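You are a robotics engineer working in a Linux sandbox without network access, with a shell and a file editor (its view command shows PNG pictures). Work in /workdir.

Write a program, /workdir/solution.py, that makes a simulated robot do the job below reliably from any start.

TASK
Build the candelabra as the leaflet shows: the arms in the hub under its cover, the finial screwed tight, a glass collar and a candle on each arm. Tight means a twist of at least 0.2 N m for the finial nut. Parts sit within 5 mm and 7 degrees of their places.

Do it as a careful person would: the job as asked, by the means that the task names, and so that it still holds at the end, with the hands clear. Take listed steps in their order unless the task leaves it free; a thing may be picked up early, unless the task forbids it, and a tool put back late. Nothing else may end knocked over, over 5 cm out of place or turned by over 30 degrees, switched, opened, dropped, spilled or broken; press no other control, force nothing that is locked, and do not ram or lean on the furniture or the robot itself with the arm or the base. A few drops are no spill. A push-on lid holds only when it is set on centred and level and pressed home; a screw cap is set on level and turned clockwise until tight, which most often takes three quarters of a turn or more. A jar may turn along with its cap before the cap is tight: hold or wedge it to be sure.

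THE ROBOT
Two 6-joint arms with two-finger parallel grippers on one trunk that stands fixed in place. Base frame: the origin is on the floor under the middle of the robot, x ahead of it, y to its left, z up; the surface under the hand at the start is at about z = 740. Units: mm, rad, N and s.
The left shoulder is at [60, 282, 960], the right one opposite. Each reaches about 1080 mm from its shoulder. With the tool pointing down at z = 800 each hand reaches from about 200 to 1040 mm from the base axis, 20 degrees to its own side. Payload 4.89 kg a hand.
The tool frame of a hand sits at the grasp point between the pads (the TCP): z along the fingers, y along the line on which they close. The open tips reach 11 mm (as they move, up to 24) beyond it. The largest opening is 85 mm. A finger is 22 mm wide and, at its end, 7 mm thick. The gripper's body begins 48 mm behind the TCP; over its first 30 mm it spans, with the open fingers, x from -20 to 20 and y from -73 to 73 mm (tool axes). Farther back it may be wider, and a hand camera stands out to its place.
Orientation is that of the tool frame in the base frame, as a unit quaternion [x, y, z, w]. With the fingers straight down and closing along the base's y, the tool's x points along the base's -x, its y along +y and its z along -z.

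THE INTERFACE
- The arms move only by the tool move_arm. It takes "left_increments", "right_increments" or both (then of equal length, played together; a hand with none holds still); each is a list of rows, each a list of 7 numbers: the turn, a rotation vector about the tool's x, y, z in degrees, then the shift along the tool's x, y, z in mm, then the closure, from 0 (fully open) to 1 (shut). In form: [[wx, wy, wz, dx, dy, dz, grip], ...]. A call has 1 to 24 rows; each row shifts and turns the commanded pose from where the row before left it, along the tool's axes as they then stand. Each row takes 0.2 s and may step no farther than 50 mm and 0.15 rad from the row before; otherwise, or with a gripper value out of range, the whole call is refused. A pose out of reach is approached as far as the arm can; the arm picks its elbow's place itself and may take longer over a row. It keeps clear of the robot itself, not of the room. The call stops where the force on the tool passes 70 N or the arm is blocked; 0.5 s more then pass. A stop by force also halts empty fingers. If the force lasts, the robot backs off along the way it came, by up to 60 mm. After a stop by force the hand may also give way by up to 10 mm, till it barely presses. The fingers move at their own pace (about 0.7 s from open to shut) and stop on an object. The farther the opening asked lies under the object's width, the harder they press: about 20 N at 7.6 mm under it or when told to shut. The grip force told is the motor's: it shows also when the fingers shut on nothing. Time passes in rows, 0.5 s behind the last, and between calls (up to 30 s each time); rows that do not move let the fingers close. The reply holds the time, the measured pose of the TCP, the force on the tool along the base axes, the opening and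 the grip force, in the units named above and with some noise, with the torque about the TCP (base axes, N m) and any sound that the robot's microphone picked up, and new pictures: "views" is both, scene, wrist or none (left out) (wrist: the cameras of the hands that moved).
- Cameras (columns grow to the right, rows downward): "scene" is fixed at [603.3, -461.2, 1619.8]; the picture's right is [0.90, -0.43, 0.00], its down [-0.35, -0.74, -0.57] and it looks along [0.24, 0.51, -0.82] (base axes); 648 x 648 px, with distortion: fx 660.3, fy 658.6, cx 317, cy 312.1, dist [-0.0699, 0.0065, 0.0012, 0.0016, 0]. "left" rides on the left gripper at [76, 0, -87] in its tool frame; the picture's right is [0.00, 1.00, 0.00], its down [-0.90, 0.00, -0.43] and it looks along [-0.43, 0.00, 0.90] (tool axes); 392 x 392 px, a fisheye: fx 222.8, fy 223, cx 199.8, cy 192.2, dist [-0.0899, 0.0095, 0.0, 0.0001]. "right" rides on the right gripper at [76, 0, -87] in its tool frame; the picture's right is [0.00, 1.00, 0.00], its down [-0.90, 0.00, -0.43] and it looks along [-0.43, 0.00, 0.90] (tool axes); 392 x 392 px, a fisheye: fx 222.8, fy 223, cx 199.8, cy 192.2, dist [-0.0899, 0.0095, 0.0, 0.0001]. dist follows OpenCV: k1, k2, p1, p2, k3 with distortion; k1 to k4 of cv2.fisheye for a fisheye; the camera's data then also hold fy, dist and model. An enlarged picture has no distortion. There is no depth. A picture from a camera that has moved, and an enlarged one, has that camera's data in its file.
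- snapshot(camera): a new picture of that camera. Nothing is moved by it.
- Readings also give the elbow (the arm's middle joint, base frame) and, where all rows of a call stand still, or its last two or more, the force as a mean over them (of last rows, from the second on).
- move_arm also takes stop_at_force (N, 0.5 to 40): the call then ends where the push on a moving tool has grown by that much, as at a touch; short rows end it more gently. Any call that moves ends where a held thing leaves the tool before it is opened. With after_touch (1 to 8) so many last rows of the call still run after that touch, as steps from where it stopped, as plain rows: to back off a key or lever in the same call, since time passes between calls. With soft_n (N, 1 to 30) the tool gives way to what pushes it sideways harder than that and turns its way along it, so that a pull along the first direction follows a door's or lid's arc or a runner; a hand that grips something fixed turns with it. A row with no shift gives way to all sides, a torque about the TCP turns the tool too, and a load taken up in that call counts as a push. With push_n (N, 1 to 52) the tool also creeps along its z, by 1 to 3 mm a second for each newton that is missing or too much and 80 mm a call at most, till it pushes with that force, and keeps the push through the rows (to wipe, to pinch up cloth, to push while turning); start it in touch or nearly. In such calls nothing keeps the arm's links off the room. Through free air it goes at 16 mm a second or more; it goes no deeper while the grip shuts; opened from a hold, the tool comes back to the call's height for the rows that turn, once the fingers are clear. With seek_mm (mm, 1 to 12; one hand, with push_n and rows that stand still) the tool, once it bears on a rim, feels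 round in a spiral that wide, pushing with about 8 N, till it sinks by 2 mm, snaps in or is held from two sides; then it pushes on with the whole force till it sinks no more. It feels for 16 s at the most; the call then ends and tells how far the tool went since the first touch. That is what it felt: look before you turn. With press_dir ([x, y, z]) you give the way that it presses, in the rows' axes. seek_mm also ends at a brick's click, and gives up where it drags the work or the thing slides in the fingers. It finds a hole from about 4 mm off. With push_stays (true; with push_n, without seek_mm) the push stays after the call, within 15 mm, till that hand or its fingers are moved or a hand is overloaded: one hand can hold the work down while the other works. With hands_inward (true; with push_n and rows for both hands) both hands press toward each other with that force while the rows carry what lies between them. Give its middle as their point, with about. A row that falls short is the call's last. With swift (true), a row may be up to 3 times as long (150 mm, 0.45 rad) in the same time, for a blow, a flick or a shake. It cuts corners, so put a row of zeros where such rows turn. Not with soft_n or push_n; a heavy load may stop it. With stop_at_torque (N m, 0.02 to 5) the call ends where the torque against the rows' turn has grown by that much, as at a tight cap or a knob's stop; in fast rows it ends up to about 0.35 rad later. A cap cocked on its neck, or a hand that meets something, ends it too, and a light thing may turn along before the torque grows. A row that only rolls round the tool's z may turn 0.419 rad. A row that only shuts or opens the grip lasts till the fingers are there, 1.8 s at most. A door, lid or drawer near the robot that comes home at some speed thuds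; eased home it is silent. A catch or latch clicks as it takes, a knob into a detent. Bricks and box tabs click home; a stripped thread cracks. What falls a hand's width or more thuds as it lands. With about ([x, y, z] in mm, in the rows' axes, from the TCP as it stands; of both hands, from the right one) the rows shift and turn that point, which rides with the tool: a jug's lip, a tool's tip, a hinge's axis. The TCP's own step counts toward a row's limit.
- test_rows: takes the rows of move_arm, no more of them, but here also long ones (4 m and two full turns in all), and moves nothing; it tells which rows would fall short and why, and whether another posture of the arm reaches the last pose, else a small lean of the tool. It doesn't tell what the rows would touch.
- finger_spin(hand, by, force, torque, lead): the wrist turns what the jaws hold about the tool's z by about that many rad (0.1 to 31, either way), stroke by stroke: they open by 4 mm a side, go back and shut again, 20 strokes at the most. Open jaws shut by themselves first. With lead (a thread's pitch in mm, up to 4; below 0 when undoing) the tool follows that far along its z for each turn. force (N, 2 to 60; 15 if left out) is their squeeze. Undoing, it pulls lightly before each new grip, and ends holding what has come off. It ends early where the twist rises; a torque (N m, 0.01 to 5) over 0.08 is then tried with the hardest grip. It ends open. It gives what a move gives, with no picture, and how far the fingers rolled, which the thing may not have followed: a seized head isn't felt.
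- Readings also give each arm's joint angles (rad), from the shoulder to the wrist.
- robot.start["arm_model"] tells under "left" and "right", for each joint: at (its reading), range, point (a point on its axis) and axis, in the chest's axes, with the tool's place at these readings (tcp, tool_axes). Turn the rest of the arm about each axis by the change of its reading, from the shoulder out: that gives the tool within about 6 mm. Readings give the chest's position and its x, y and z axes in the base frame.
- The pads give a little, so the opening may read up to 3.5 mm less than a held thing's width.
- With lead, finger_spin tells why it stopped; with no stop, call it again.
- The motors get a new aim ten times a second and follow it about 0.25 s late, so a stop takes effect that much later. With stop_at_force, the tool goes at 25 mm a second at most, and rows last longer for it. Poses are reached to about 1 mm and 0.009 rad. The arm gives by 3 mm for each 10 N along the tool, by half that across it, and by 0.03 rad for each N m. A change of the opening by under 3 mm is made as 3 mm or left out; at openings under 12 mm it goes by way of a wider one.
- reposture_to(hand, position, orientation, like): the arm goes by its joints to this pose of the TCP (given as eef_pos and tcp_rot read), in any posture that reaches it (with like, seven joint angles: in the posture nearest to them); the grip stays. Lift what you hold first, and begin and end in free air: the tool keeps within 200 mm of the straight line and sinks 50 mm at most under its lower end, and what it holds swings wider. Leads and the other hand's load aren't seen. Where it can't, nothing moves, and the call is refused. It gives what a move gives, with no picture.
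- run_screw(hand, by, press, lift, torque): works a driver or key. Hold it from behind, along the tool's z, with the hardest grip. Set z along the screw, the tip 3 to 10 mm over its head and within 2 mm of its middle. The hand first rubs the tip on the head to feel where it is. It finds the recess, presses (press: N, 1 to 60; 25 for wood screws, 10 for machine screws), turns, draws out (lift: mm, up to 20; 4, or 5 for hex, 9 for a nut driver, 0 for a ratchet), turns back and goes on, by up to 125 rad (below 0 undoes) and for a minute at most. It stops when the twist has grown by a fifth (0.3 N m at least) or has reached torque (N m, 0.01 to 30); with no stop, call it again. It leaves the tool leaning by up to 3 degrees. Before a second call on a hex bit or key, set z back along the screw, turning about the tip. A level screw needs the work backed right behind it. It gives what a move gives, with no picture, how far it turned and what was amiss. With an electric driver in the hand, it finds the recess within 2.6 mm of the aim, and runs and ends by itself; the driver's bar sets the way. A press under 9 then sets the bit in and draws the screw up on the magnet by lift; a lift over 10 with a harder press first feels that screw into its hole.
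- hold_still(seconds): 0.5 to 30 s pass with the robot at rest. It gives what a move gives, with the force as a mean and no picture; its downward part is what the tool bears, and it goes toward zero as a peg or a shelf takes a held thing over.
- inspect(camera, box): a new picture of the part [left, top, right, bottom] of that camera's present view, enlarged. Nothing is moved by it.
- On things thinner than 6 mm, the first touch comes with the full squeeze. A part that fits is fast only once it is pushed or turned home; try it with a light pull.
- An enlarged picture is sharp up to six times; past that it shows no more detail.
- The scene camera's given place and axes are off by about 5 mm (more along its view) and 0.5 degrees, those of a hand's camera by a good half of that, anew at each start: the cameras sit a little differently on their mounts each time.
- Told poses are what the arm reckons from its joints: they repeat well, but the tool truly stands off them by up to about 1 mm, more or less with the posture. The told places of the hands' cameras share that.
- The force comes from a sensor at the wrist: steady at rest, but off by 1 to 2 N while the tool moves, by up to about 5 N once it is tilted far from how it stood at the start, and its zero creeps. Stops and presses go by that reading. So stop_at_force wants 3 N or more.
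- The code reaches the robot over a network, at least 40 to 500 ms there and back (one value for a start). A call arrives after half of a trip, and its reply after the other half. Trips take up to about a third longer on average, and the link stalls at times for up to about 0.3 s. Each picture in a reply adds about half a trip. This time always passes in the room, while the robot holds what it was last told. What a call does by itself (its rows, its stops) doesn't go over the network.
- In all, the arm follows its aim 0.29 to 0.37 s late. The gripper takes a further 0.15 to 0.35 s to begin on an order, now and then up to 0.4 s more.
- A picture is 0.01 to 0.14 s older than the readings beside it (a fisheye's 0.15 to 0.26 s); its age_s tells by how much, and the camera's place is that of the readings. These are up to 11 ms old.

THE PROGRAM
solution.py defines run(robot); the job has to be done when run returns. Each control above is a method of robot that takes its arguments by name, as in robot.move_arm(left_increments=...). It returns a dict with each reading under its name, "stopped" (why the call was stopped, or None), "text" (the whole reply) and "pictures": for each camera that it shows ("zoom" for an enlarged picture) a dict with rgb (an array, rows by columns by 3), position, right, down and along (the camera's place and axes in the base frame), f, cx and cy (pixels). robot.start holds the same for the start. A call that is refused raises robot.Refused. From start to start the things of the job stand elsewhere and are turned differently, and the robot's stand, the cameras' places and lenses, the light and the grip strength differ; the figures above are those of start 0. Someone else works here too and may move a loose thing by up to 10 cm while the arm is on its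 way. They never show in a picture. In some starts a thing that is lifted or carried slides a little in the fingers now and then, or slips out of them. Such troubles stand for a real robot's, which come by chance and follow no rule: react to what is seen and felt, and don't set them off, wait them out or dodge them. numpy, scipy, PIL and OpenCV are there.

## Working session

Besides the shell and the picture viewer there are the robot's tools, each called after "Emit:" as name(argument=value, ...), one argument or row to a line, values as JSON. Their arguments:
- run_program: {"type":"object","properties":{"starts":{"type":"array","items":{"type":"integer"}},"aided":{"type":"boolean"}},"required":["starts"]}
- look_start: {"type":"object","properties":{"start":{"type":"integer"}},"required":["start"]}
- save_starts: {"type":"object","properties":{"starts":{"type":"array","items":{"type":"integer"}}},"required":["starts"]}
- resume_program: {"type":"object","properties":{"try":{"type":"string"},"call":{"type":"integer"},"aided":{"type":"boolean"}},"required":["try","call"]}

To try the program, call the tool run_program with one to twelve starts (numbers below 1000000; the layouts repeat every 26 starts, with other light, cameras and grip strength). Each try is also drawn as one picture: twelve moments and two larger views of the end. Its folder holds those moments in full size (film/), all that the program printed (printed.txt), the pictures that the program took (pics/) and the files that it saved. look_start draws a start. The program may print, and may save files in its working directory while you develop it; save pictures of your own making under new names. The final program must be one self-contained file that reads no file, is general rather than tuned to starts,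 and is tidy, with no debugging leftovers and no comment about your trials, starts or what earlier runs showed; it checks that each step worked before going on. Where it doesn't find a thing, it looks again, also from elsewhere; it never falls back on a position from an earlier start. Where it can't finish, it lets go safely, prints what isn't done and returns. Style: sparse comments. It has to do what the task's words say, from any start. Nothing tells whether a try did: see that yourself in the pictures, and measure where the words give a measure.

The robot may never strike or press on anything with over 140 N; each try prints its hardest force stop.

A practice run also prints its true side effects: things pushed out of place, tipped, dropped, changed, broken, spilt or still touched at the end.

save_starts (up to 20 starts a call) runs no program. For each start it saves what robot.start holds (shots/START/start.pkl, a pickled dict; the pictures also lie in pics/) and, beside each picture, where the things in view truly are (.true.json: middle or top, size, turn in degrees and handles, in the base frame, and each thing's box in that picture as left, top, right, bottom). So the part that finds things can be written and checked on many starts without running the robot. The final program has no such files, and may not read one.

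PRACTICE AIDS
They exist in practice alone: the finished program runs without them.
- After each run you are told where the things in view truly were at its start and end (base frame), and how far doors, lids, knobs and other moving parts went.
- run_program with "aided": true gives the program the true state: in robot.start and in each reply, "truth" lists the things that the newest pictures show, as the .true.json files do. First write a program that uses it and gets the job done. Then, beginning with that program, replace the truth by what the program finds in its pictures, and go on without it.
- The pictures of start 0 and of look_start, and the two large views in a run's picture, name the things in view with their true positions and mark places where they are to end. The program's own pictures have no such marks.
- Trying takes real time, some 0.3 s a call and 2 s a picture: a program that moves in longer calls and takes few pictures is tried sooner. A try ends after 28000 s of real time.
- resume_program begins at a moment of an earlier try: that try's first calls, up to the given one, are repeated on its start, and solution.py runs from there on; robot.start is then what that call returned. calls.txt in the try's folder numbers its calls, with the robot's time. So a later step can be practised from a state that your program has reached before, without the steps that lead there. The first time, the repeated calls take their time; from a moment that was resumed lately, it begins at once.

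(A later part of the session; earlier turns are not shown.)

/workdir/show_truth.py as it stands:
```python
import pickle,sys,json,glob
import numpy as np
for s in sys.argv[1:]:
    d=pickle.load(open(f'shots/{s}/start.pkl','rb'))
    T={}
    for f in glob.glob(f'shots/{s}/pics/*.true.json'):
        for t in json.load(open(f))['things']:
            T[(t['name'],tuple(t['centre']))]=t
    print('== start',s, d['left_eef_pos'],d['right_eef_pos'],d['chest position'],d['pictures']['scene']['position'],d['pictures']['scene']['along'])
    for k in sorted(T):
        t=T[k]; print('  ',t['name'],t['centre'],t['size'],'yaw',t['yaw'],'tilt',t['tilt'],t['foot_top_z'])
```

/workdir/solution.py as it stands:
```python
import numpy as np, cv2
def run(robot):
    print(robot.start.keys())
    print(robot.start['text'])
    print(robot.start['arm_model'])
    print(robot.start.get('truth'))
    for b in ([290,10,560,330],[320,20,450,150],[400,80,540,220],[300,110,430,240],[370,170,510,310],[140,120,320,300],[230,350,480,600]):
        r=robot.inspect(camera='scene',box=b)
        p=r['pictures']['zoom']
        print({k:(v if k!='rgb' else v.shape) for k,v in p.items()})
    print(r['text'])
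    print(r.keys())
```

View /workdir/m1.png

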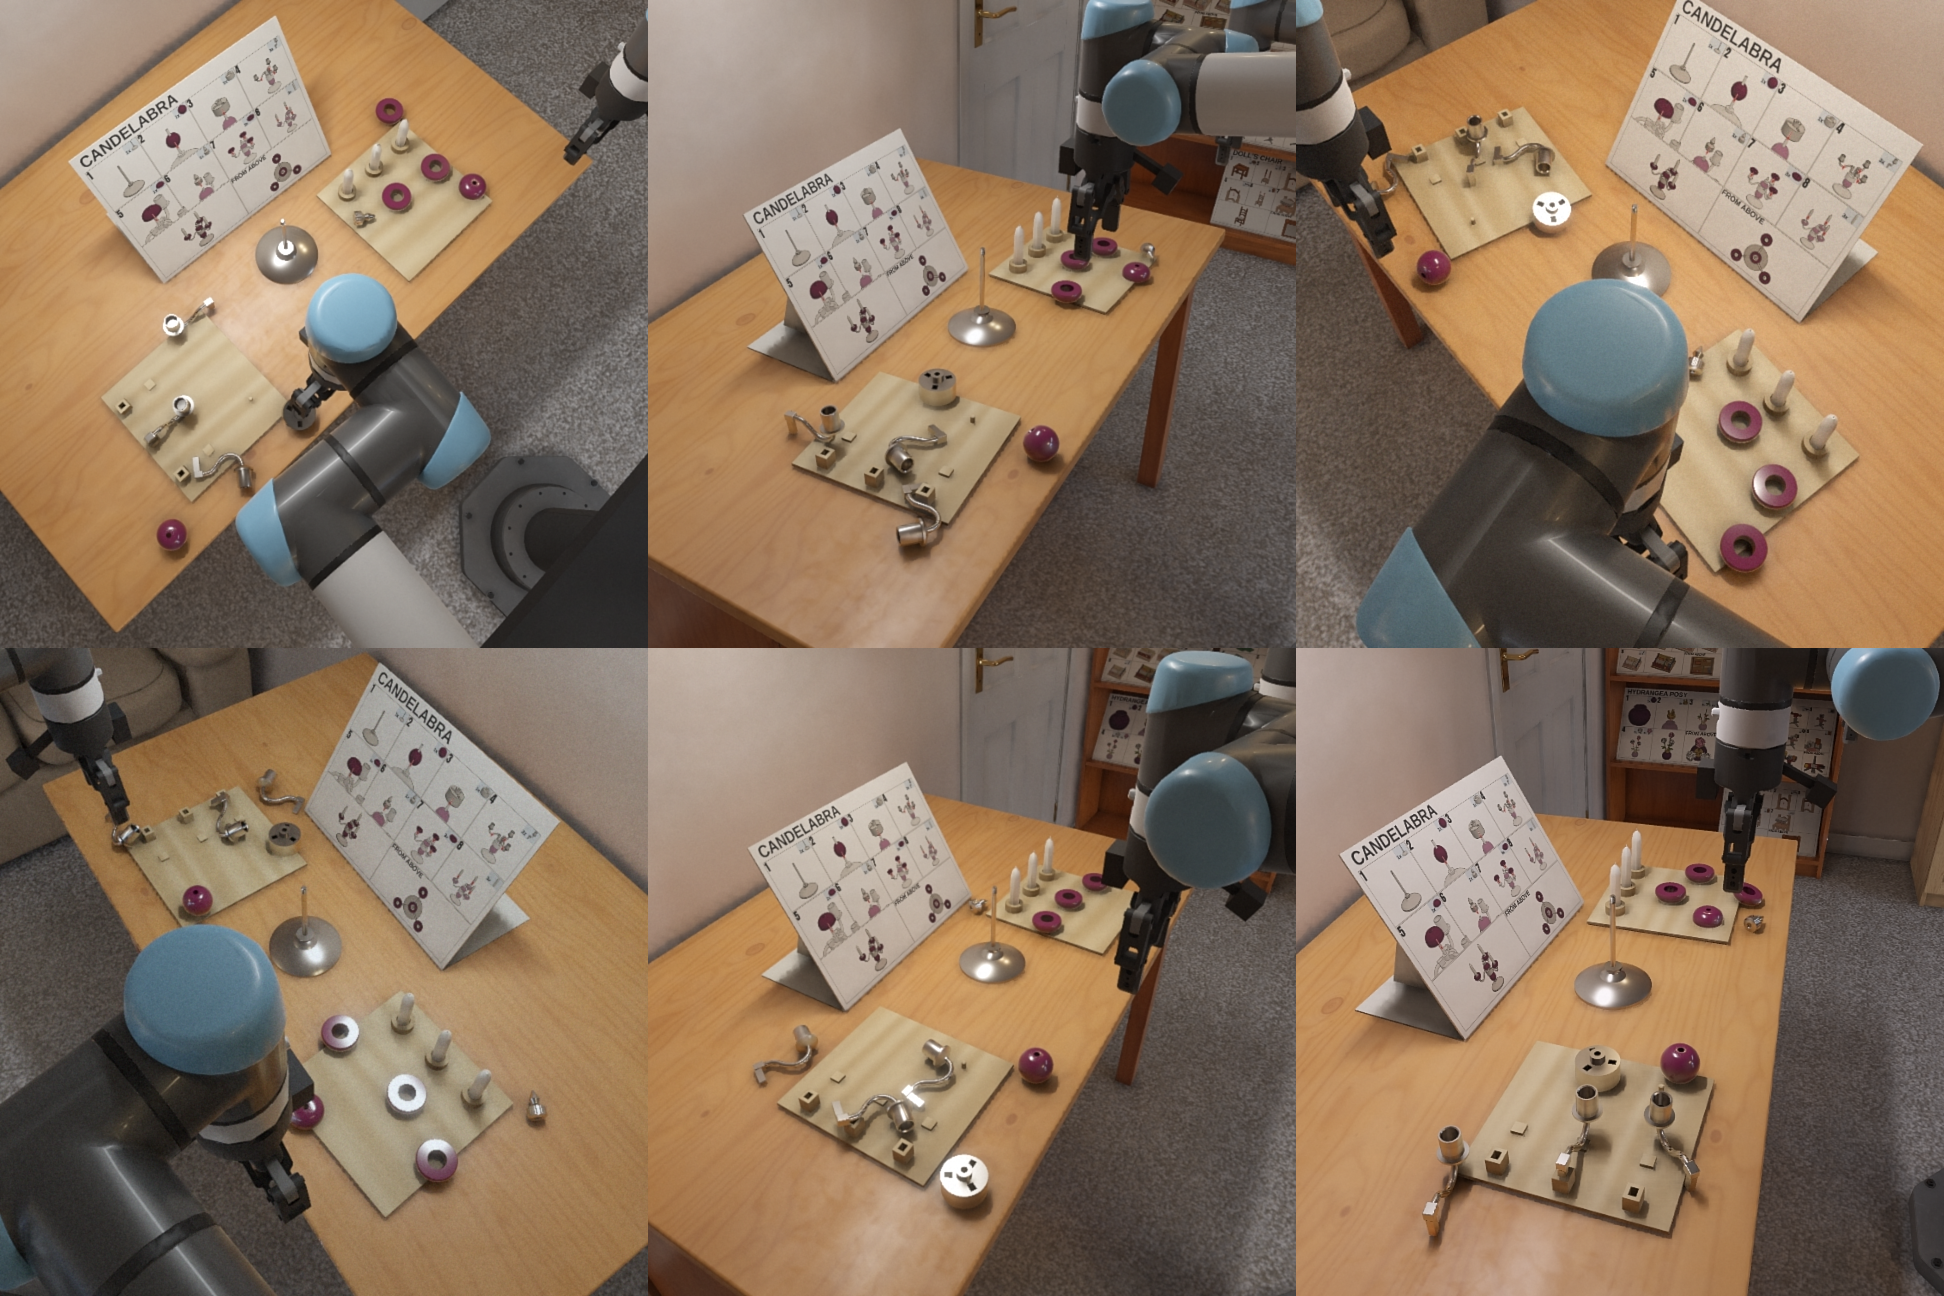

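View /workdir/m2.png

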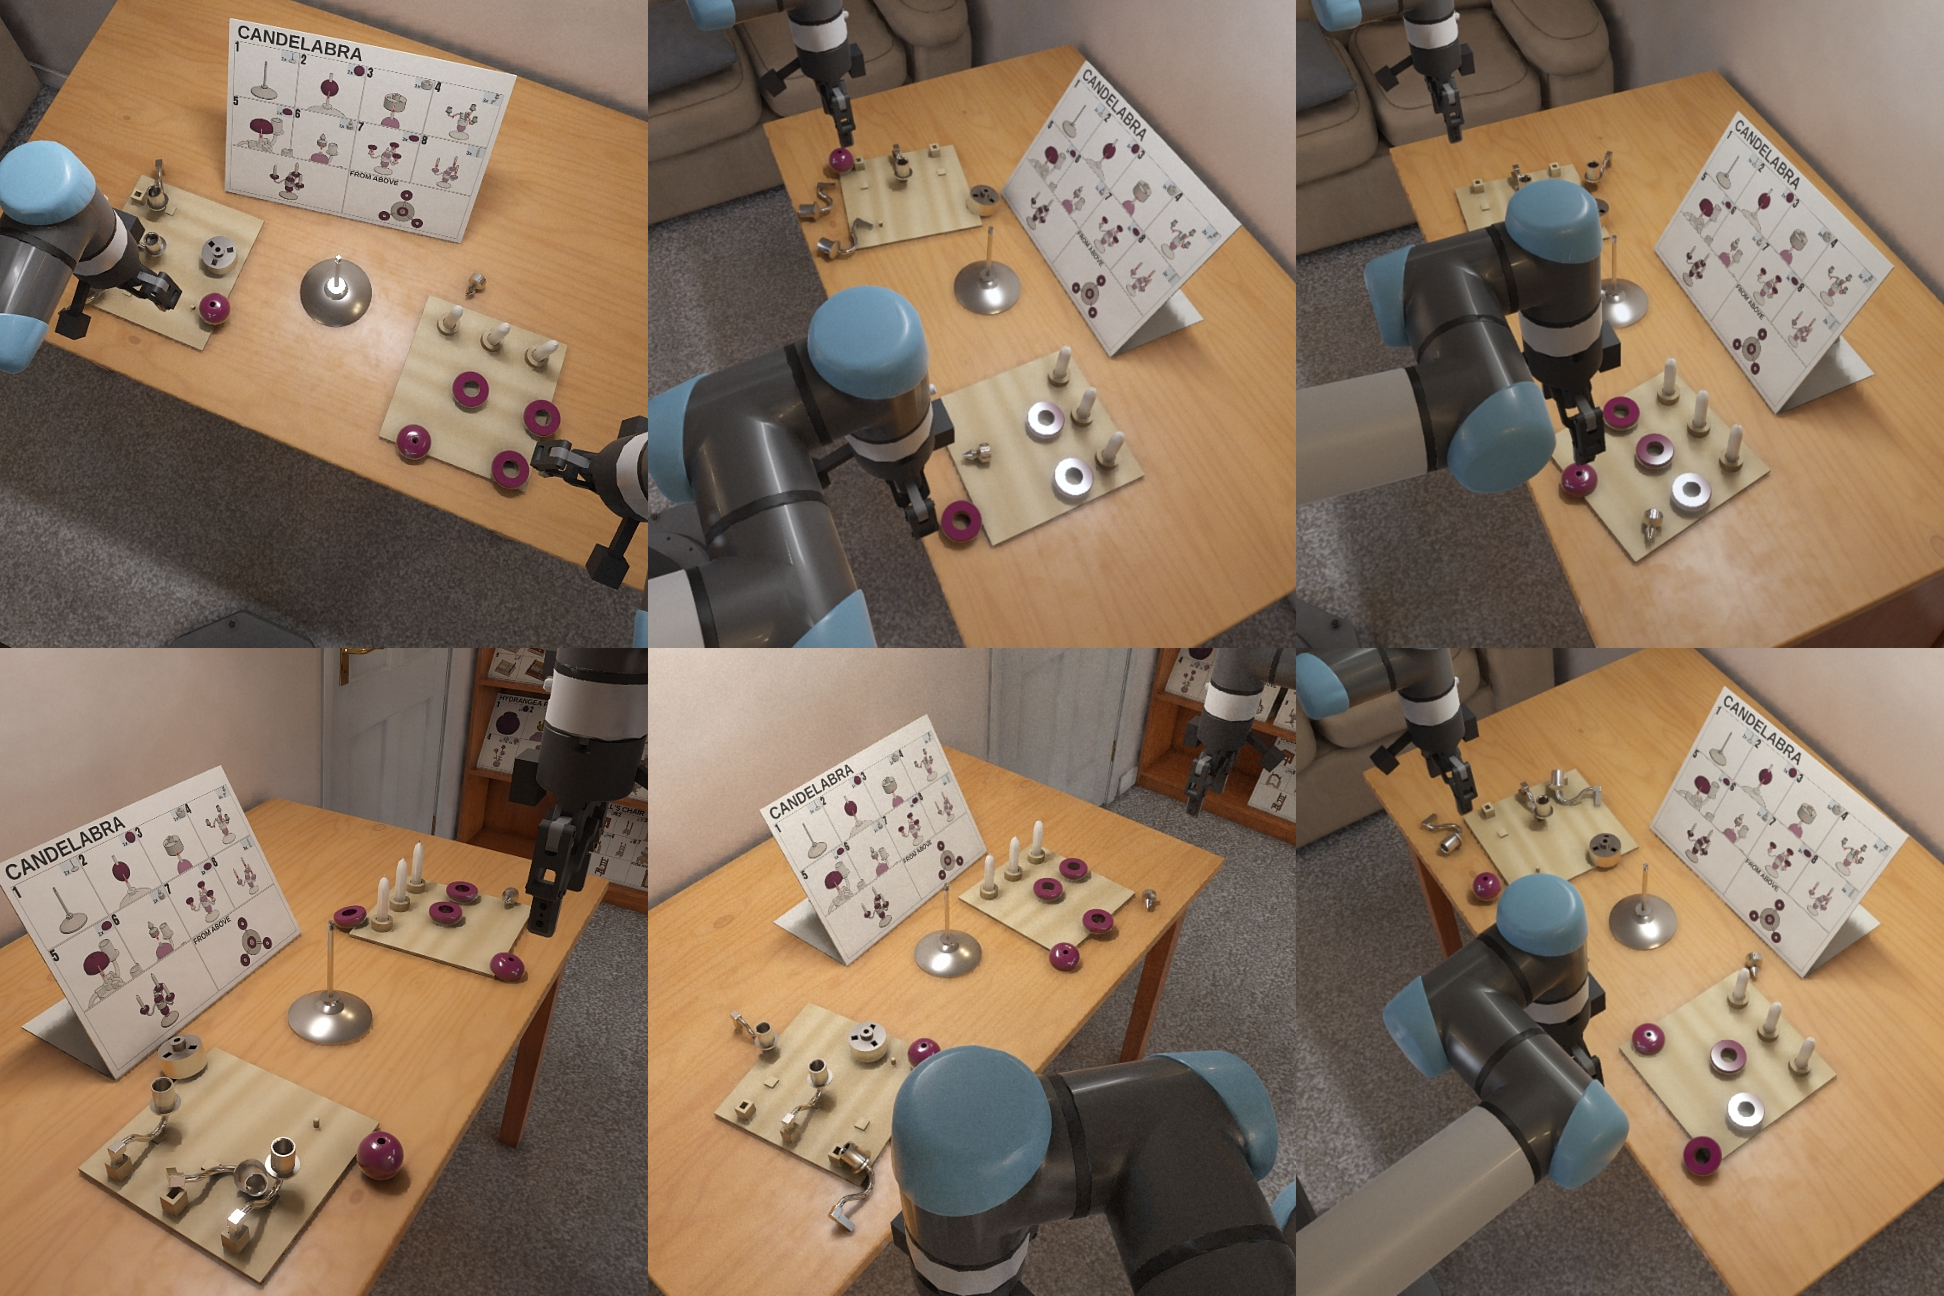

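```bash
cd /workdir; python3 show_truth.py 7 8 9 10 11 12 | grep -v -e candle\  | sed -E 's/\[(103.0, 36.0, 64.0|58.0, 58.0, 41.0|58.0, 55.0, 20.0|54.0, 51.0, 22.0|52.0, 49.0, 46.0|27.0, 27.0, 42.0|120.0, 120.0, 162.0|240.0, 250.0, 2..0)\]//; s/\.0//g'; pip list 2>/dev/null; free -g; which gcc g++ clang
```

```text
== start 7 [685.6, 331.6, 1003.4] [662.1, -238.3, 1072.5] [0.1, -0, 959.8] [ 527.4   15.7 1768.2] [ 0.2703  0.11   -0.9565]
   arm hub [841, 321, 769]  yaw -146 tilt 0 [748, 789]
   candelabra arm [689, 492, 777]  yaw -27 tilt 6 [740, 815]
   candelabra arm [809, 453, 784]  yaw -90 tilt 0 [752, 816]
   candelabra arm [914, 469, 777]  yaw -153 tilt 6 [740, 815]
   candelabra foot [861, 119, 821]  yaw 76 tilt 0 [740, 902]
   finial nut [955, -88, 753]  yaw 164 tilt 90 [740, 767]
   glass bead [752, 287, 771]  yaw -98 tilt 0 [748, 794]
   glass collar [694, -234, 758]  yaw 85 tilt 0 [748, 768]
   glass collar [787, -256, 758]  yaw -175 tilt 0 [748, 768]
   glass collar [787, -138, 758]  yaw -168 tilt 0 [748, 768]
   hub cover [678, -85, 759]  yaw 114 tilt 0 [748, 770]
   parts board [794, -148, 752]  yaw -89 tilt 0 [740, 764]
   parts board [809, 401, 754]  yaw -90 tilt 0 [740, 769]
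== start 8 [702, 314.4, 991.4] [594.3, -271.8, 995.3] [0.1, -0, 960.1] [ 568.4 -487.  1604. ] [ 0.2246  0.5151 -0.8272]
   arm hub [945, 268, 766]  yaw 83 tilt 12 [740, 792]
   candelabra arm [650, 408, 753]  yaw -109 tilt 85 [726, 780]
   candelabra arm [669, 287, 756]  yaw -139 tilt 85 [734, 779]
   candelabra arm [827, 410, 784]  yaw -99 tilt 0 [751, 816]
   candelabra foot [868, 85, 821]  yaw 101 tilt 0 [740, 902]
   finial nut [718, -198, 761]  yaw -168 tilt 90 [748, 775]
   glass bead [722, 479, 771]  yaw -159 tilt 0 [748, 794]
   glass collar [659, -278, 751]  yaw 111 tilt 2 [739, 762]
   glass collar [831, -288, 758]  yaw 10 tilt 0 [748, 768]
   glass collar [837, -191, 758]  yaw 76 tilt 0 [748, 768]
   hub cover [669, -132, 756]  yaw 85 tilt 12 [739, 772]
   parts board [810, -205, 752]  yaw -90 tilt 0 [740, 764]
   parts board [819, 359, 754]  yaw -99 tilt 0 [740, 769]
== start 9 [665.1, 369.9, 1033.3] [618, -293.1, 1083.6] [-0, 0.1, 960.1] [ 456.5 -781.4 1801.8] [ 0.2705  0.623  -0.734 ]
   arm hub [912, 354, 769]  yaw -145 tilt 0 [748, 789]
   candelabra arm [611, 343, 749]  yaw -35 tilt 101 [710, 787]
   candelabra arm [810, 477, 784]  yaw -94 tilt 0 [752, 816]
   candelabra arm [976, 473, 771]  yaw -137 tilt 1 [738, 804]
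   candelabra foot [861, 139, 821]  yaw -123 tilt 0 [740, 902]
   finial nut [731, -288, 761]  yaw -124 tilt 90 [748, 775]
   glass bead [789, 336, 771]  yaw -148 tilt 0 [748, 794]
   glass collar [770, -95, 758]  yaw -78 tilt 0 [748, 768]
   glass collar [788, -178, 758]  yaw -78 tilt 0 [748, 768]
   glass collar [806, -261, 758]  yaw -78 tilt 0 [748, 768]
   hub cover [669, -174, 759]  yaw 177 tilt 0 [748, 770]
   parts board [788, -178, 752]  yaw -78 tilt 0 [740, 764]
   parts board [806, 426, 754]  yaw -94 tilt 0 [740, 769]
== start 10 [548.6, 255.9, 1072.5] [689.7, -310.4, 1056.2] [0, -0.1, 959.9] [ 444.6  816.5 1370.1] [ 0.44   -0.6933 -0.5708]
   arm hub [947, 343, 766]  yaw -12 tilt 12 [739, 794]
   candelabra arm [728, 466, 784]  yaw -91 tilt 3 [750, 817]
   candelabra arm [784, 471, 769]  yaw -134 tilt 58 [727, 810]
   candelabra arm [890, 466, 784]  yaw -90 tilt 0 [752, 816]
   candelabra foot [840, 154, 821]  yaw 20 tilt 0 [740, 902]
   finial nut [733, -278, 761]  yaw 83 tilt 90 [748, 775]
   glass bead [656, 350, 763]  yaw 43 tilt 0 [740, 786]
   glass collar [807, -172, 758]  yaw -87 tilt 0 [748, 768]
   glass collar [812, -257, 758]  yaw -87 tilt 0 [748, 768]
   glass collar [942, -81, 754]  yaw -176 tilt 15 [737, 771]
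   hub cover [664, -87, 756]  yaw 174 tilt 13 [739, 774]
   parts board [807, -172, 752]  yaw -87 tilt 0 [740, 764]
   parts board [810, 415, 754]  yaw -90 tilt 0 [740, 769]
== start 11 [401.9, 616, 1042.2] [596.4, -241.2, 1011.1] [0.1, 0, 960.1] [ 293.   762.8 1618.8] [ 0.4373 -0.544  -0.7161]
   arm hub [825, 332, 769]  yaw 80 tilt 0 [748, 789]
   candelabra arm [677, 515, 762]  yaw -72 tilt 49 [726, 798]
   candelabra arm [811, 466, 784]  yaw -77 tilt 0 [752, 816]
   candelabra arm [975, 432, 771]  yaw 180 tilt 1 [739, 804]
   candelabra foot [867, 89, 821]  yaw -117 tilt 0 [740, 902]
   finial nut [655, -255, 753]  yaw 113 tilt 90 [740, 767]
   glass bead [736, 300, 771]  yaw -99 tilt 0 [748, 794]
   glass collar [695, -134, 758]  yaw 160 tilt 0 [748, 768]
   glass collar [815, -238, 758]  yaw -93 tilt 0 [748, 768]
   glass collar [819, -153, 758]  yaw -93 tilt 0 [748, 768]
   hub cover [696, -25, 757]  yaw 115 tilt 15 [738, 777]
   parts board [819, -153, 752]  yaw -93 tilt 0 [740, 764]
== start 12 [623.3, 259.4, 1057.9] [519.1, -211.2, 1081.3] [-0, 0.2, 959.9] [ 340.5 -588.9 1931.5] [ 0.3018  0.4474 -0.8418]
   arm hub [881, 240, 769]  yaw -160 tilt 0 [748, 789]
   candelabra arm [657, 458, 753]  yaw -68 tilt 85 [726, 780]
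   candelabra arm [831, 401, 784]  yaw -93 tilt 0 [752, 816]
   candelabra arm [916, 399, 769]  yaw 144 tilt 57 [735, 804]
   candelabra foot [854, 81, 821]  yaw -155 tilt 0 [740, 902]
   finial nut [953, -106, 753]  yaw -125 tilt 90 [740, 767]
   glass bead [660, 289, 763]  yaw 28 tilt 0 [740, 786]
   glass collar [678, -321, 756]  yaw 149 tilt 21 [732, 780]
   glass collar [772, -302, 758]  yaw 103 tilt 0 [748, 768]
   glass collar [807, -217, 758]  yaw -88 tilt 0 [748, 768]
   hub cover [724, -118, 759]  yaw 113 tilt 0 [748, 770]
   parts board [807, -217, 752]  yaw -88 tilt 0 [740, 764]
   parts board [828, 349, 754]  yaw -93 tilt 0 [740, 769]
               total        used        free      shared  buff/cache   available
Mem:               3           0           3           0           0           3
Swap:              0           0           0which: no gcc in (/usr/local/sbin:/usr/local/bin:/usr/sbin:/usr/bin:/sbin:/bin)
which: no g++ in (/usr/local/sbin:/usr/local/bin:/usr/sbin:/usr/bin:/sbin:/bin)
which: no clang in (/usr/local/sbin:/usr/local/bin:/usr/sbin:/usr/bin:/sbin:/bin)
```

```bash
mkdir -p /workdir/dev && cd /workdir
cat > dev/base.py <<'EOF'
import numpy as np, cv2, pickle, os
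from scipy.spatial.transform import Rotation as Rot
A=np.array
def unit(v): v=np.asarray(v,float); return v/np.linalg.norm(v,axis=-1,keepdims=True)
def rotv(v): return Rot.from_rotvec(v).as_matrix()
def pose(R,p):
    T=np.eye(4);T[:3,:3]=R;T[:3,3]=p;return T
def down(yaw=0,lean=0):
    return rotv([0,0,np.radians(yaw)])@rotv([0,-np.radians(lean),0])@np.diag([-1.,1,-1])
class Bot:
    def __init__(s,robot):
        s.r=robot;s.last=dict(robot.start);s.grip={'left':0,'right':0};s.n=0
    def T(s,h): return pose(Rot.from_quat(s.last[h+'_tcp_rot']).as_matrix(),s.last[h+'_eef_pos'])
    def call(s,name,**k):
        r=getattr(s.r,name)(**k); s.last.update(r); return r
    def rows(s,h,T0,T1,step=40,turn=0.14):
        rv=Rot.from_matrix(T0[:3,:3].T@T1[:3,:3]).as_rotvec(); d=T1[:3,3]-T0[:3,3]
        n=max(1,int(np.ceil(max(np.linalg.norm(d)/step,np.linalg.norm(rv)/turn))))
        return [[*np.degrees(rv/n),*((T0[:3,:3]@rotv(rv*i/n)).T@d/n),s.grip[h]] for i in range(n)]
    def go(s,h,T,step=40,**k):
        rows=s.rows(h,s.T(h),T,step)
        for i in range(0,len(rows),24):
            r=s.call('move_arm',**{h+'_increments':[[float(x) for x in q] for q in rows[i:i+24]]},**k)
            if r['stopped']: print('STOP',r['stopped']);break
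        return r
    def close(s,h,g):
        s.grip[h]=g
        return s.call('move_arm',**{h+'_increments':[[0,0,0,0,0,0,g]]})
    def cam_T(s,h):
        return pose(np.array([[0,1,0],[-.9028,0,-.43],[-.43,0,.9028]]).T,[76,0,-87])
    def aim(s,h,target,dist,R):
        c=R@A([76,0,-87.]); along=R@A([-.43,0,.9028])
        return pose(R,A(target)-dist*along-c)
    def zoom(s,h,box,tag=''):
        r=s.r.inspect(camera=h,box=[float(b) for b in box]); p=r['pictures']['zoom']
        p['tool']=s.T(h) if h!='scene' else None; p['hand']=h; p['truth']=r.get('truth'); p['tag']=tag
        pickle.dump(p,open(f'z{s.n:03d}.pkl','wb')); s.n+=1
        return p
EOF
cat > dev/exp1.py <<'EOF'
def run(robot):
    b=Bot(robot); print(os.getcwd())
    for h,y in (('left',400),('right',-178)):
        T=b.aim(h,[800,y,748],330,down(0,-25+25))
        T=pose(down(0,-10),[760,y,1020])
        r=b.go(h,T,views='wrist'); print(r['text']); print(np.round(b.T(h)-T,4))
        for box in ([0,0,392,392],[70,60,330,320],[130,120,270,260],[167,160,233,226]):
            p=b.zoom(h,box); print({k:(v if k!='rgb' else v.shape) for k,v in p.items() if k not in('truth','tool')})
    h='left'
    for tgt,yaw in (([893,303,789],0),([786,451,790],0),([866,149,870],0)):
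        T=b.aim(h,tgt,230,down(yaw,10))
        r=b.go(h,T,views='wrist'); print(np.round(b.T(h)-T,4))
        b.zoom(h,[140,132,260,252])
EOF
cat dev/base.py dev/exp1.py > solution.py
```

```text
(no output)
```

Emit:
run_program(
  starts=[0],
  aided=true,
)

```text
start 0: the program ran to its end; ended at 12 s after 16 calls; force stops 0; side effects: none; picture: runs/003_start0/film.png
truly, at the start (base frame, mm): candelabra foot middle [866.0, 149.0, 821.0], turned -130.0 degrees; glass bead middle [736.0, 297.0, 771.0], turned -71.0 degrees; hub cover middle [657.0, -151.0, 756.0], turned 37.0 degrees; arm hub middle [893.0, 303.0, 769.0], turned -147.0 degrees; candelabra arm middle [628.0, 431.0, 756.0], turned 120.0 degrees; glass collar middle [769.0, -82.0, 758.0], turned 180.0 degrees; short candle middle [873.0, -89.0, 795.0], turned -80.0 degrees; candelabra arm middle [786.0, 451.0, 784.0], turned -91.0 degrees; glass collar middle [823.0, -183.0, 758.0], turned -94.0 degrees; short candle middle [886.0, -163.0, 795.0], turned -80.0 degrees; candelabra arm middle [940.0, 435.0, 755.0], turned -75.0 degrees; glass collar middle [818.0, -261.0, 758.0], turned -80.0 degrees; short candle middle [900.0, -237.0, 795.0], turned -80.0 degrees; finial nut middle [727.0, -262.0, 761.0], turned 56.0 degrees; parts board middle [803.0, -178.0, 752.0], turned -80.0 degrees; parts board middle [785.0, 399.0, 754.0], turned -91.0 degrees
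truly, at the end (base frame, mm): candelabra foot middle [866.0, 149.0, 821.0], turned -130.0 degrees; glass bead middle [736.0, 297.0, 771.0], turned -71.0 degrees; hub cover middle [657.0, -151.0, 756.0], turned 37.0 degrees; arm hub middle [893.0, 303.0, 769.0], turned -147.0 degrees; candelabra arm middle [628.0, 431.0, 756.0], turned 120.0 degrees; glass collar middle [769.0, -82.0, 758.0], turned 180.0 degrees; short candle middle [873.0, -89.0, 795.0], turned -80.0 degrees; candelabra arm middle [786.0, 451.0, 784.0], turned -91.0 degrees; glass collar middle [823.0, -183.0, 758.0], turned -94.0 degrees; short candle middle [886.0, -163.0, 795.0], turned -80.0 degrees; candelabra arm middle [940.0, 435.0, 755.0], turned -75.0 degrees; glass collar middle [818.0, -261.0, 758.0], turned -80.0 degrees; short candle middle [900.0, -237.0, 795.0], turned -80.0 degrees; finial nut middle [727.0, -262.0, 761.0], turned 56.0 degrees; parts board middle [803.0, -178.0, 752.0], turned -80.0 degrees; leaflet middle [1092.0, 207.0, 873.0], turned -86.0 degrees
t_force: [-0.3, 0.2, 0.3]
left_ft_torque: [-0.02, -0.05, 0.0]
left_opening: 85.1
left_grip_force: 0.1
left_joint angles: [-0.155, 0.6, 0.0, 1.061, 1.494, 1.597, -0.154]
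left_elbow: [298.0, 450.0, 1311.0]
right_eef_pos: [759.6, -178.2, 1019.6]
right_tcp_rot: [-0.001, 0.996, 0.002, -0.089]
right_wrist_force: [-0.4, -0.6, 0.1]
right_ft_torque: [0.08, -0.08, -0.02]
right_opening: 85.1
right_grip_force: 0.0
right_joint angles: [0.141, 0.714, 0.0, 0.871, 1.41, 1.543, 0.138]
right_elbow: [335.1, -374.1, 1281.0]
right joints allow a turn about the tool's z of: [2.793, -3.142]
chest position: [0.1, 0.1, 960.0]
chest axes: [[1.0, 0.0001, 0.0001], [-0.0001, 1.0, -0.0001], [-0.0001, 0.0001, 1.0]]
[[ 0.0007 -0.0016 -0.0037 -0.4   ]
 [-0.0023 -0.      0.0038 -0.2   ]
 [ 0.0036  0.0042  0.0007 -0.4   ]
 [ 0.      0.      0.      0.    ]]
{'position': array([ 699.7, -177.8, 1118.8]), 'right': array([6.0e-04, 1.0e+00, 3.6e-03]), 'down': array([ 0.9643, -0.0015,  0.2648]), 'along': array([ 0.2648,  0.0033, -0.9643]), 'f': 91.4, 'cx': 195.8, 'cy': 195.8, 'age_s': 0.201, 'rgb': (392, 392, 3), 'hand': 'right', 'tag': ''}
{'position': array([ 699.8, -177.5, 1118.9]), 'right': array([9.0e-04, 1.0e+00, 3.8e-03]), 'down': array([ 0.9639, -0.0018,  0.266 ]), 'along': array([ 0.266 ,  0.0035, -0.9639]), 'f': 226.5, 'cx': 195.4, 'cy': 200.8, 'age_s': 0.228, 'rgb': (392, 392, 3), 'hand': 'right', 'tag': ''}
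{'position': array([ 700.2, -176.9, 1119.2]), 'right': array([0.0011, 1.    , 0.0036]), 'down': array([ 0.9641, -0.002 ,  0.2658]), 'along': array([ 0.2658,  0.0031, -0.964 ]), 'f': 568.6, 'cx': 195.3, 'cy': 202.4, 'age_s': 0.208, 'rgb': (392, 392, 3), 'hand': 'right', 'tag': ''}
{'position': array([ 700.1, -176.9, 1119.2]), 'right': array([0.0011, 1.    , 0.0036]), 'down': array([ 0.9641, -0.0019,  0.2657]), 'along': array([ 0.2657,  0.0032, -0.9641]), 'f': 1297.5, 'cx': 194.6, 'cy': 190.9, 'age_s': 0.215, 'rgb': (392, 392, 3), 'hand': 'right', 'tag': ''}
[[-0.0014  0.     -0.0083 -0.3983]
 [ 0.      0.      0.      0.    ]
 [ 0.0083  0.     -0.0014 -0.3346]
 [ 0.      0.      0.      0.    ]]
[[ 7.000e-04 -5.600e-03  3.700e-03 -1.983e-01]
 [-6.300e-03 -0.000e+00 -3.500e-03  9.000e-01]
 [-3.600e-03 -4.500e-03  7.000e-04 -9.346e-01]
 [ 0.000e+00  0.000e+00  0.000e+00  0.000e+00]]
[[-0.0000e+00  1.8000e-03 -3.0000e-04 -1.0983e+00]
 [ 2.2000e-03 -0.0000e+00  1.8000e-03 -1.9000e+00]
 [ 3.0000e-04  2.2000e-03 -0.0000e+00 -1.4346e+00]
 [ 0.0000e+00  0.0000e+00  0.0000e+00  0.0000e+00]]
```

```bash
cd /workdir; ls . runs/003_start0 runs/003_start0/pics | head -70; head -3 runs/003_start0/printed.txt; cat runs/003_start0/calls.txt | cut -c1-200; cat > dev/mont.py <<'EOF'
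import sys,cv2,numpy as np
def mont(ims,out,cols=3,size=None):
    ims=[cv2.imread(i) if isinstance(i,str) else i for i in ims]
    size=size or max(i.shape[0] for i in ims)
    ims=[cv2.resize(i,(size*i.shape[1]//i.shape[0],size),interpolation=cv2.INTER_CUBIC if size>i.shape[0] else cv2.INTER_AREA) for i in ims]
    w=max(i.shape[1] for i in ims)
    rows=(len(ims)+cols-1)//cols
    W=np.zeros((rows*size,cols*w,3),np.uint8)
    for k,i in enumerate(ims): W[k//cols*size:k//cols*size+size,k%cols*w:k%cols*w+i.shape[1]]=i
    cv2.imwrite(out,W)
if __name__=='__main__':
    mont(sys.argv[4:],sys.argv[1],int(sys.argv[2]),int(sys.argv[3]))
EOF
python3 dev/mont.py m1.png 4 392 $(ls runs/003_start0/pics/*zoom.png)
```

```text
.:
dev
m1.png
m2.png
pics
runs
shots
show_truth.py
solution.py
start0

runs/003_start0:
calls.txt
film
film.png
pics
printed.txt
solution.py
z000.pkl
z001.pkl
z002.pkl
z003.pkl
z004.pkl
z005.pkl
z006.pkl
z007.pkl
z008.pkl
z009.pkl
z010.pkl

runs/003_start0/pics:
000_left.json
000_left.png
000_right.json
000_right.png
000_scene.json
000_scene.png
001_left.json
001_left.png
002_zoom.json
002_zoom.png
003_zoom.json
003_zoom.png
004_zoom.json
004_zoom.png
005_zoom.json
005_zoom.png
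006_right.json
006_right.png
007_zoom.json
007_zoom.png
008_zoom.json
008_zoom.png
009_zoom.json
009_zoom.png
010_zoom.json
010_zoom.png
012_left.json
012_left.png
013_zoom.json
013_zoom.png
014_left.json
014_left.png
015_zoom.json
015_zoom.png
016_left.json
016_left.png
018_zoom.json
018_zoom.png
/workdir/runs/003_start0
time_s: 1.9
left_eef_pos: [759.9, 399.5, 1020.3]
1 1.9 s move_arm
2 2.1 s inspect
3 2.2 s inspect
4 2.4 s inspect
5 2.6 s inspect
6 4.3 s move_arm
7 4.5 s inspect
8 4.7 s inspect
9 4.9 s inspect
10 5.0 s inspect
11 6.8 s move_arm
12 6.9 s inspect
13 8.7 s move_arm
14 8.9 s inspect
15 11.4 s move_arm
16 11.6 s inspect
```

View /workdir/m1.png

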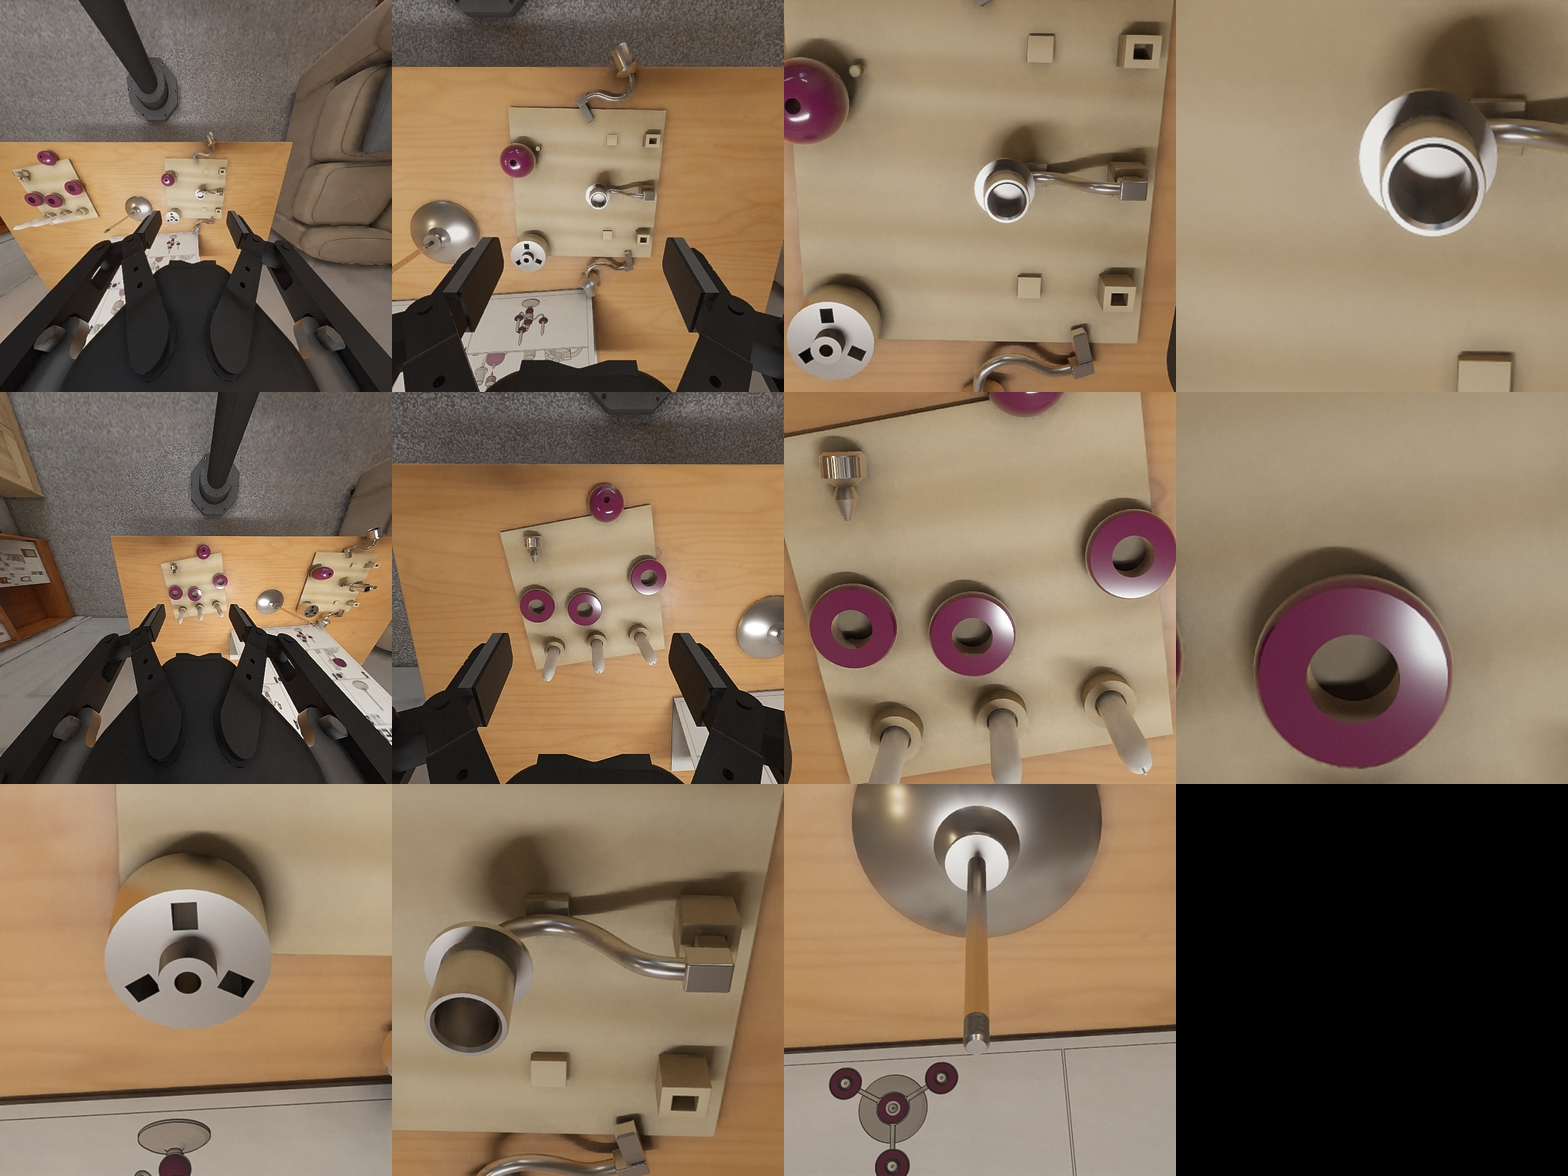

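```bash
cd /workdir; cat >> dev/base.py <<'EOF'
def fish_px(h,b,P):
    c=b.r.start['pictures'][h]
    T=b.T(h)@b.cam_T(h); q=(A(P,float)-T[:3,3])@T[:3,:3]
    r=np.hypot(q[...,0],q[...,1]); th=np.arctan2(r,q[...,2]); k=c['dist']
    d=th*(1+k[0]*th**2+k[1]*th**4+k[2]*th**6+k[3]*th**8)/np.maximum(r,1e-9)
    return np.stack([c['cx']+c['f']*d*q[...,0],c['cy']+c['fy']*d*q[...,1]],-1)
def look(b,h,P,size,tag=''):
    u=fish_px(h,b,P); T=b.T(h)@b.cam_T(h); d=np.linalg.norm(A(P)-T[:3,3])
    w=max(33,222*np.arctan(size/2/d))
    u=np.clip(u,w,392-w)
    return b.zoom(h,[u[0]-w,u[1]-w,u[0]+w,u[1]+w],tag)
EOF
cat > dev/exp2.py <<'EOF'
def run(robot):
    b=Bot(robot)
    h='left'
    b.go(h,pose(down(0,35),[780,207,960])); robot.hold_still(seconds=1)
    n=A([-.9,0,.43]); 
    for z,x in ((950,1085),(870,1048),(780,1005)):
        for y in (340,250,160,70):
            look(b,h,[x,y,z],120,'leaf')
    b.go(h,pose(down(0,0),[600,300,1000]))
    b.go(h,pose(down(0,60),[600,400,900]))
    b.go(h,pose(down(0,60),[640,400,880])); robot.hold_still(seconds=1)
    look(b,h,[786,451,785],130,'arm');look(b,h,[736,297,771],80,'bead');look(b,h,[893,303,769],80,'hub')
    b.go(h,pose(down(0,60),[700,160,900])); robot.hold_still(seconds=1)
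    look(b,h,[866,149,821],190,'foot');look(b,h,[866,149,880],80,'foot');look(b,h,[866,149,770],130,'foot')
    b.go(h,pose(down(0,0),[700,430,900])); robot.hold_still(seconds=1)
    look(b,h,[628,431,756],130,'arm')
    h='right'
    b.go(h,pose(down(0,0),[600,-200,1000]))
    b.go(h,pose(down(0,60),[600,-200,900]))
    b.go(h,pose(down(0,60),[630,-200,870])); robot.hold_still(seconds=1)
    look(b,h,[657,-151,756],80,'cover');look(b,h,[727,-262,761],60,'finial');look(b,h,[823,-183,758],80,'collar');look(b,h,[886,-163,795],120,'candle')
    b.go(h,pose(down(0,0),[780,-262,860])); robot.hold_still(seconds=1)
    look(b,h,[727,-262,761],60,'finial')
EOF
cat dev/base.py dev/exp2.py > solution.py
```

```text
(no output)
```

Emit:
run_program(
  starts=[0],
)

```text
start 0: the program ran to its end; ended at 33 s after 40 calls; force stops 0; side effects: none; picture: runs/004_start0/film.png
truly, at the start (base frame, mm): candelabra foot middle [866.0, 149.0, 821.0], turned -130.0 degrees; glass bead middle [736.0, 297.0, 771.0], turned -71.0 degrees; hub cover middle [657.0, -151.0, 756.0], turned 37.0 degrees; arm hub middle [893.0, 303.0, 769.0], turned -147.0 degrees; candelabra arm middle [628.0, 431.0, 756.0], turned 120.0 degrees; glass collar middle [769.0, -82.0, 758.0], turned 180.0 degrees; short candle middle [873.0, -89.0, 795.0], turned -80.0 degrees; candelabra arm middle [786.0, 451.0, 784.0], turned -91.0 degrees; glass collar middle [823.0, -183.0, 758.0], turned -94.0 degrees; short candle middle [886.0, -163.0, 795.0], turned -80.0 degrees; candelabra arm middle [940.0, 435.0, 755.0], turned -75.0 degrees; glass collar middle [818.0, -261.0, 758.0], turned -80.0 degrees; short candle middle [900.0, -237.0, 795.0], turned -80.0 degrees;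 finial nut middle [727.0, -262.0, 761.0], turned 56.0 degrees; parts board middle [803.0, -178.0, 752.0], turned -80.0 degrees; parts board middle [785.0, 399.0, 754.0], turned -91.0 degrees
truly, at the end (base frame, mm): candelabra foot middle [866.0, 149.0, 821.0], turned -130.0 degrees; glass bead middle [736.0, 297.0, 771.0], turned -71.0 degrees; hub cover middle [657.0, -151.0, 756.0], turned 37.0 degrees; arm hub middle [893.0, 303.0, 769.0], turned -147.0 degrees; candelabra arm middle [628.0, 431.0, 756.0], turned 120.0 degrees; glass collar middle [769.0, -82.0, 758.0], turned 180.0 degrees; short candle middle [873.0, -89.0, 795.0], turned -80.0 degrees; candelabra arm middle [786.0, 451.0, 784.0], turned -91.0 degrees; glass collar middle [823.0, -183.0, 758.0], turned -94.0 degrees; short candle middle [886.0, -163.0, 795.0], turned -80.0 degrees; candelabra arm middle [940.0, 435.0, 755.0], turned -75.0 degrees; glass collar middle [818.0, -261.0, 758.0], turned -80.0 degrees; short candle middle [900.0, -237.0, 795.0], turned -80.0 degrees; finial nut middle [727.0, -262.0, 761.0], turned 56.0 degrees; parts board middle [803.0, -178.0, 752.0], turned -80.0 degrees; parts board middle [785.0, 399.0, 754.0], turned -91.0 degrees
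```

```bash
cd /workdir; L=($(ls runs/004_start0/pics/*zoom.png)); python3 dev/mont.py m1.png 4 330 ${L[@]:0:12}; python3 dev/mont.py m2.png 4 392 ${L[@]:12:12}
```

```text
(no output)
```

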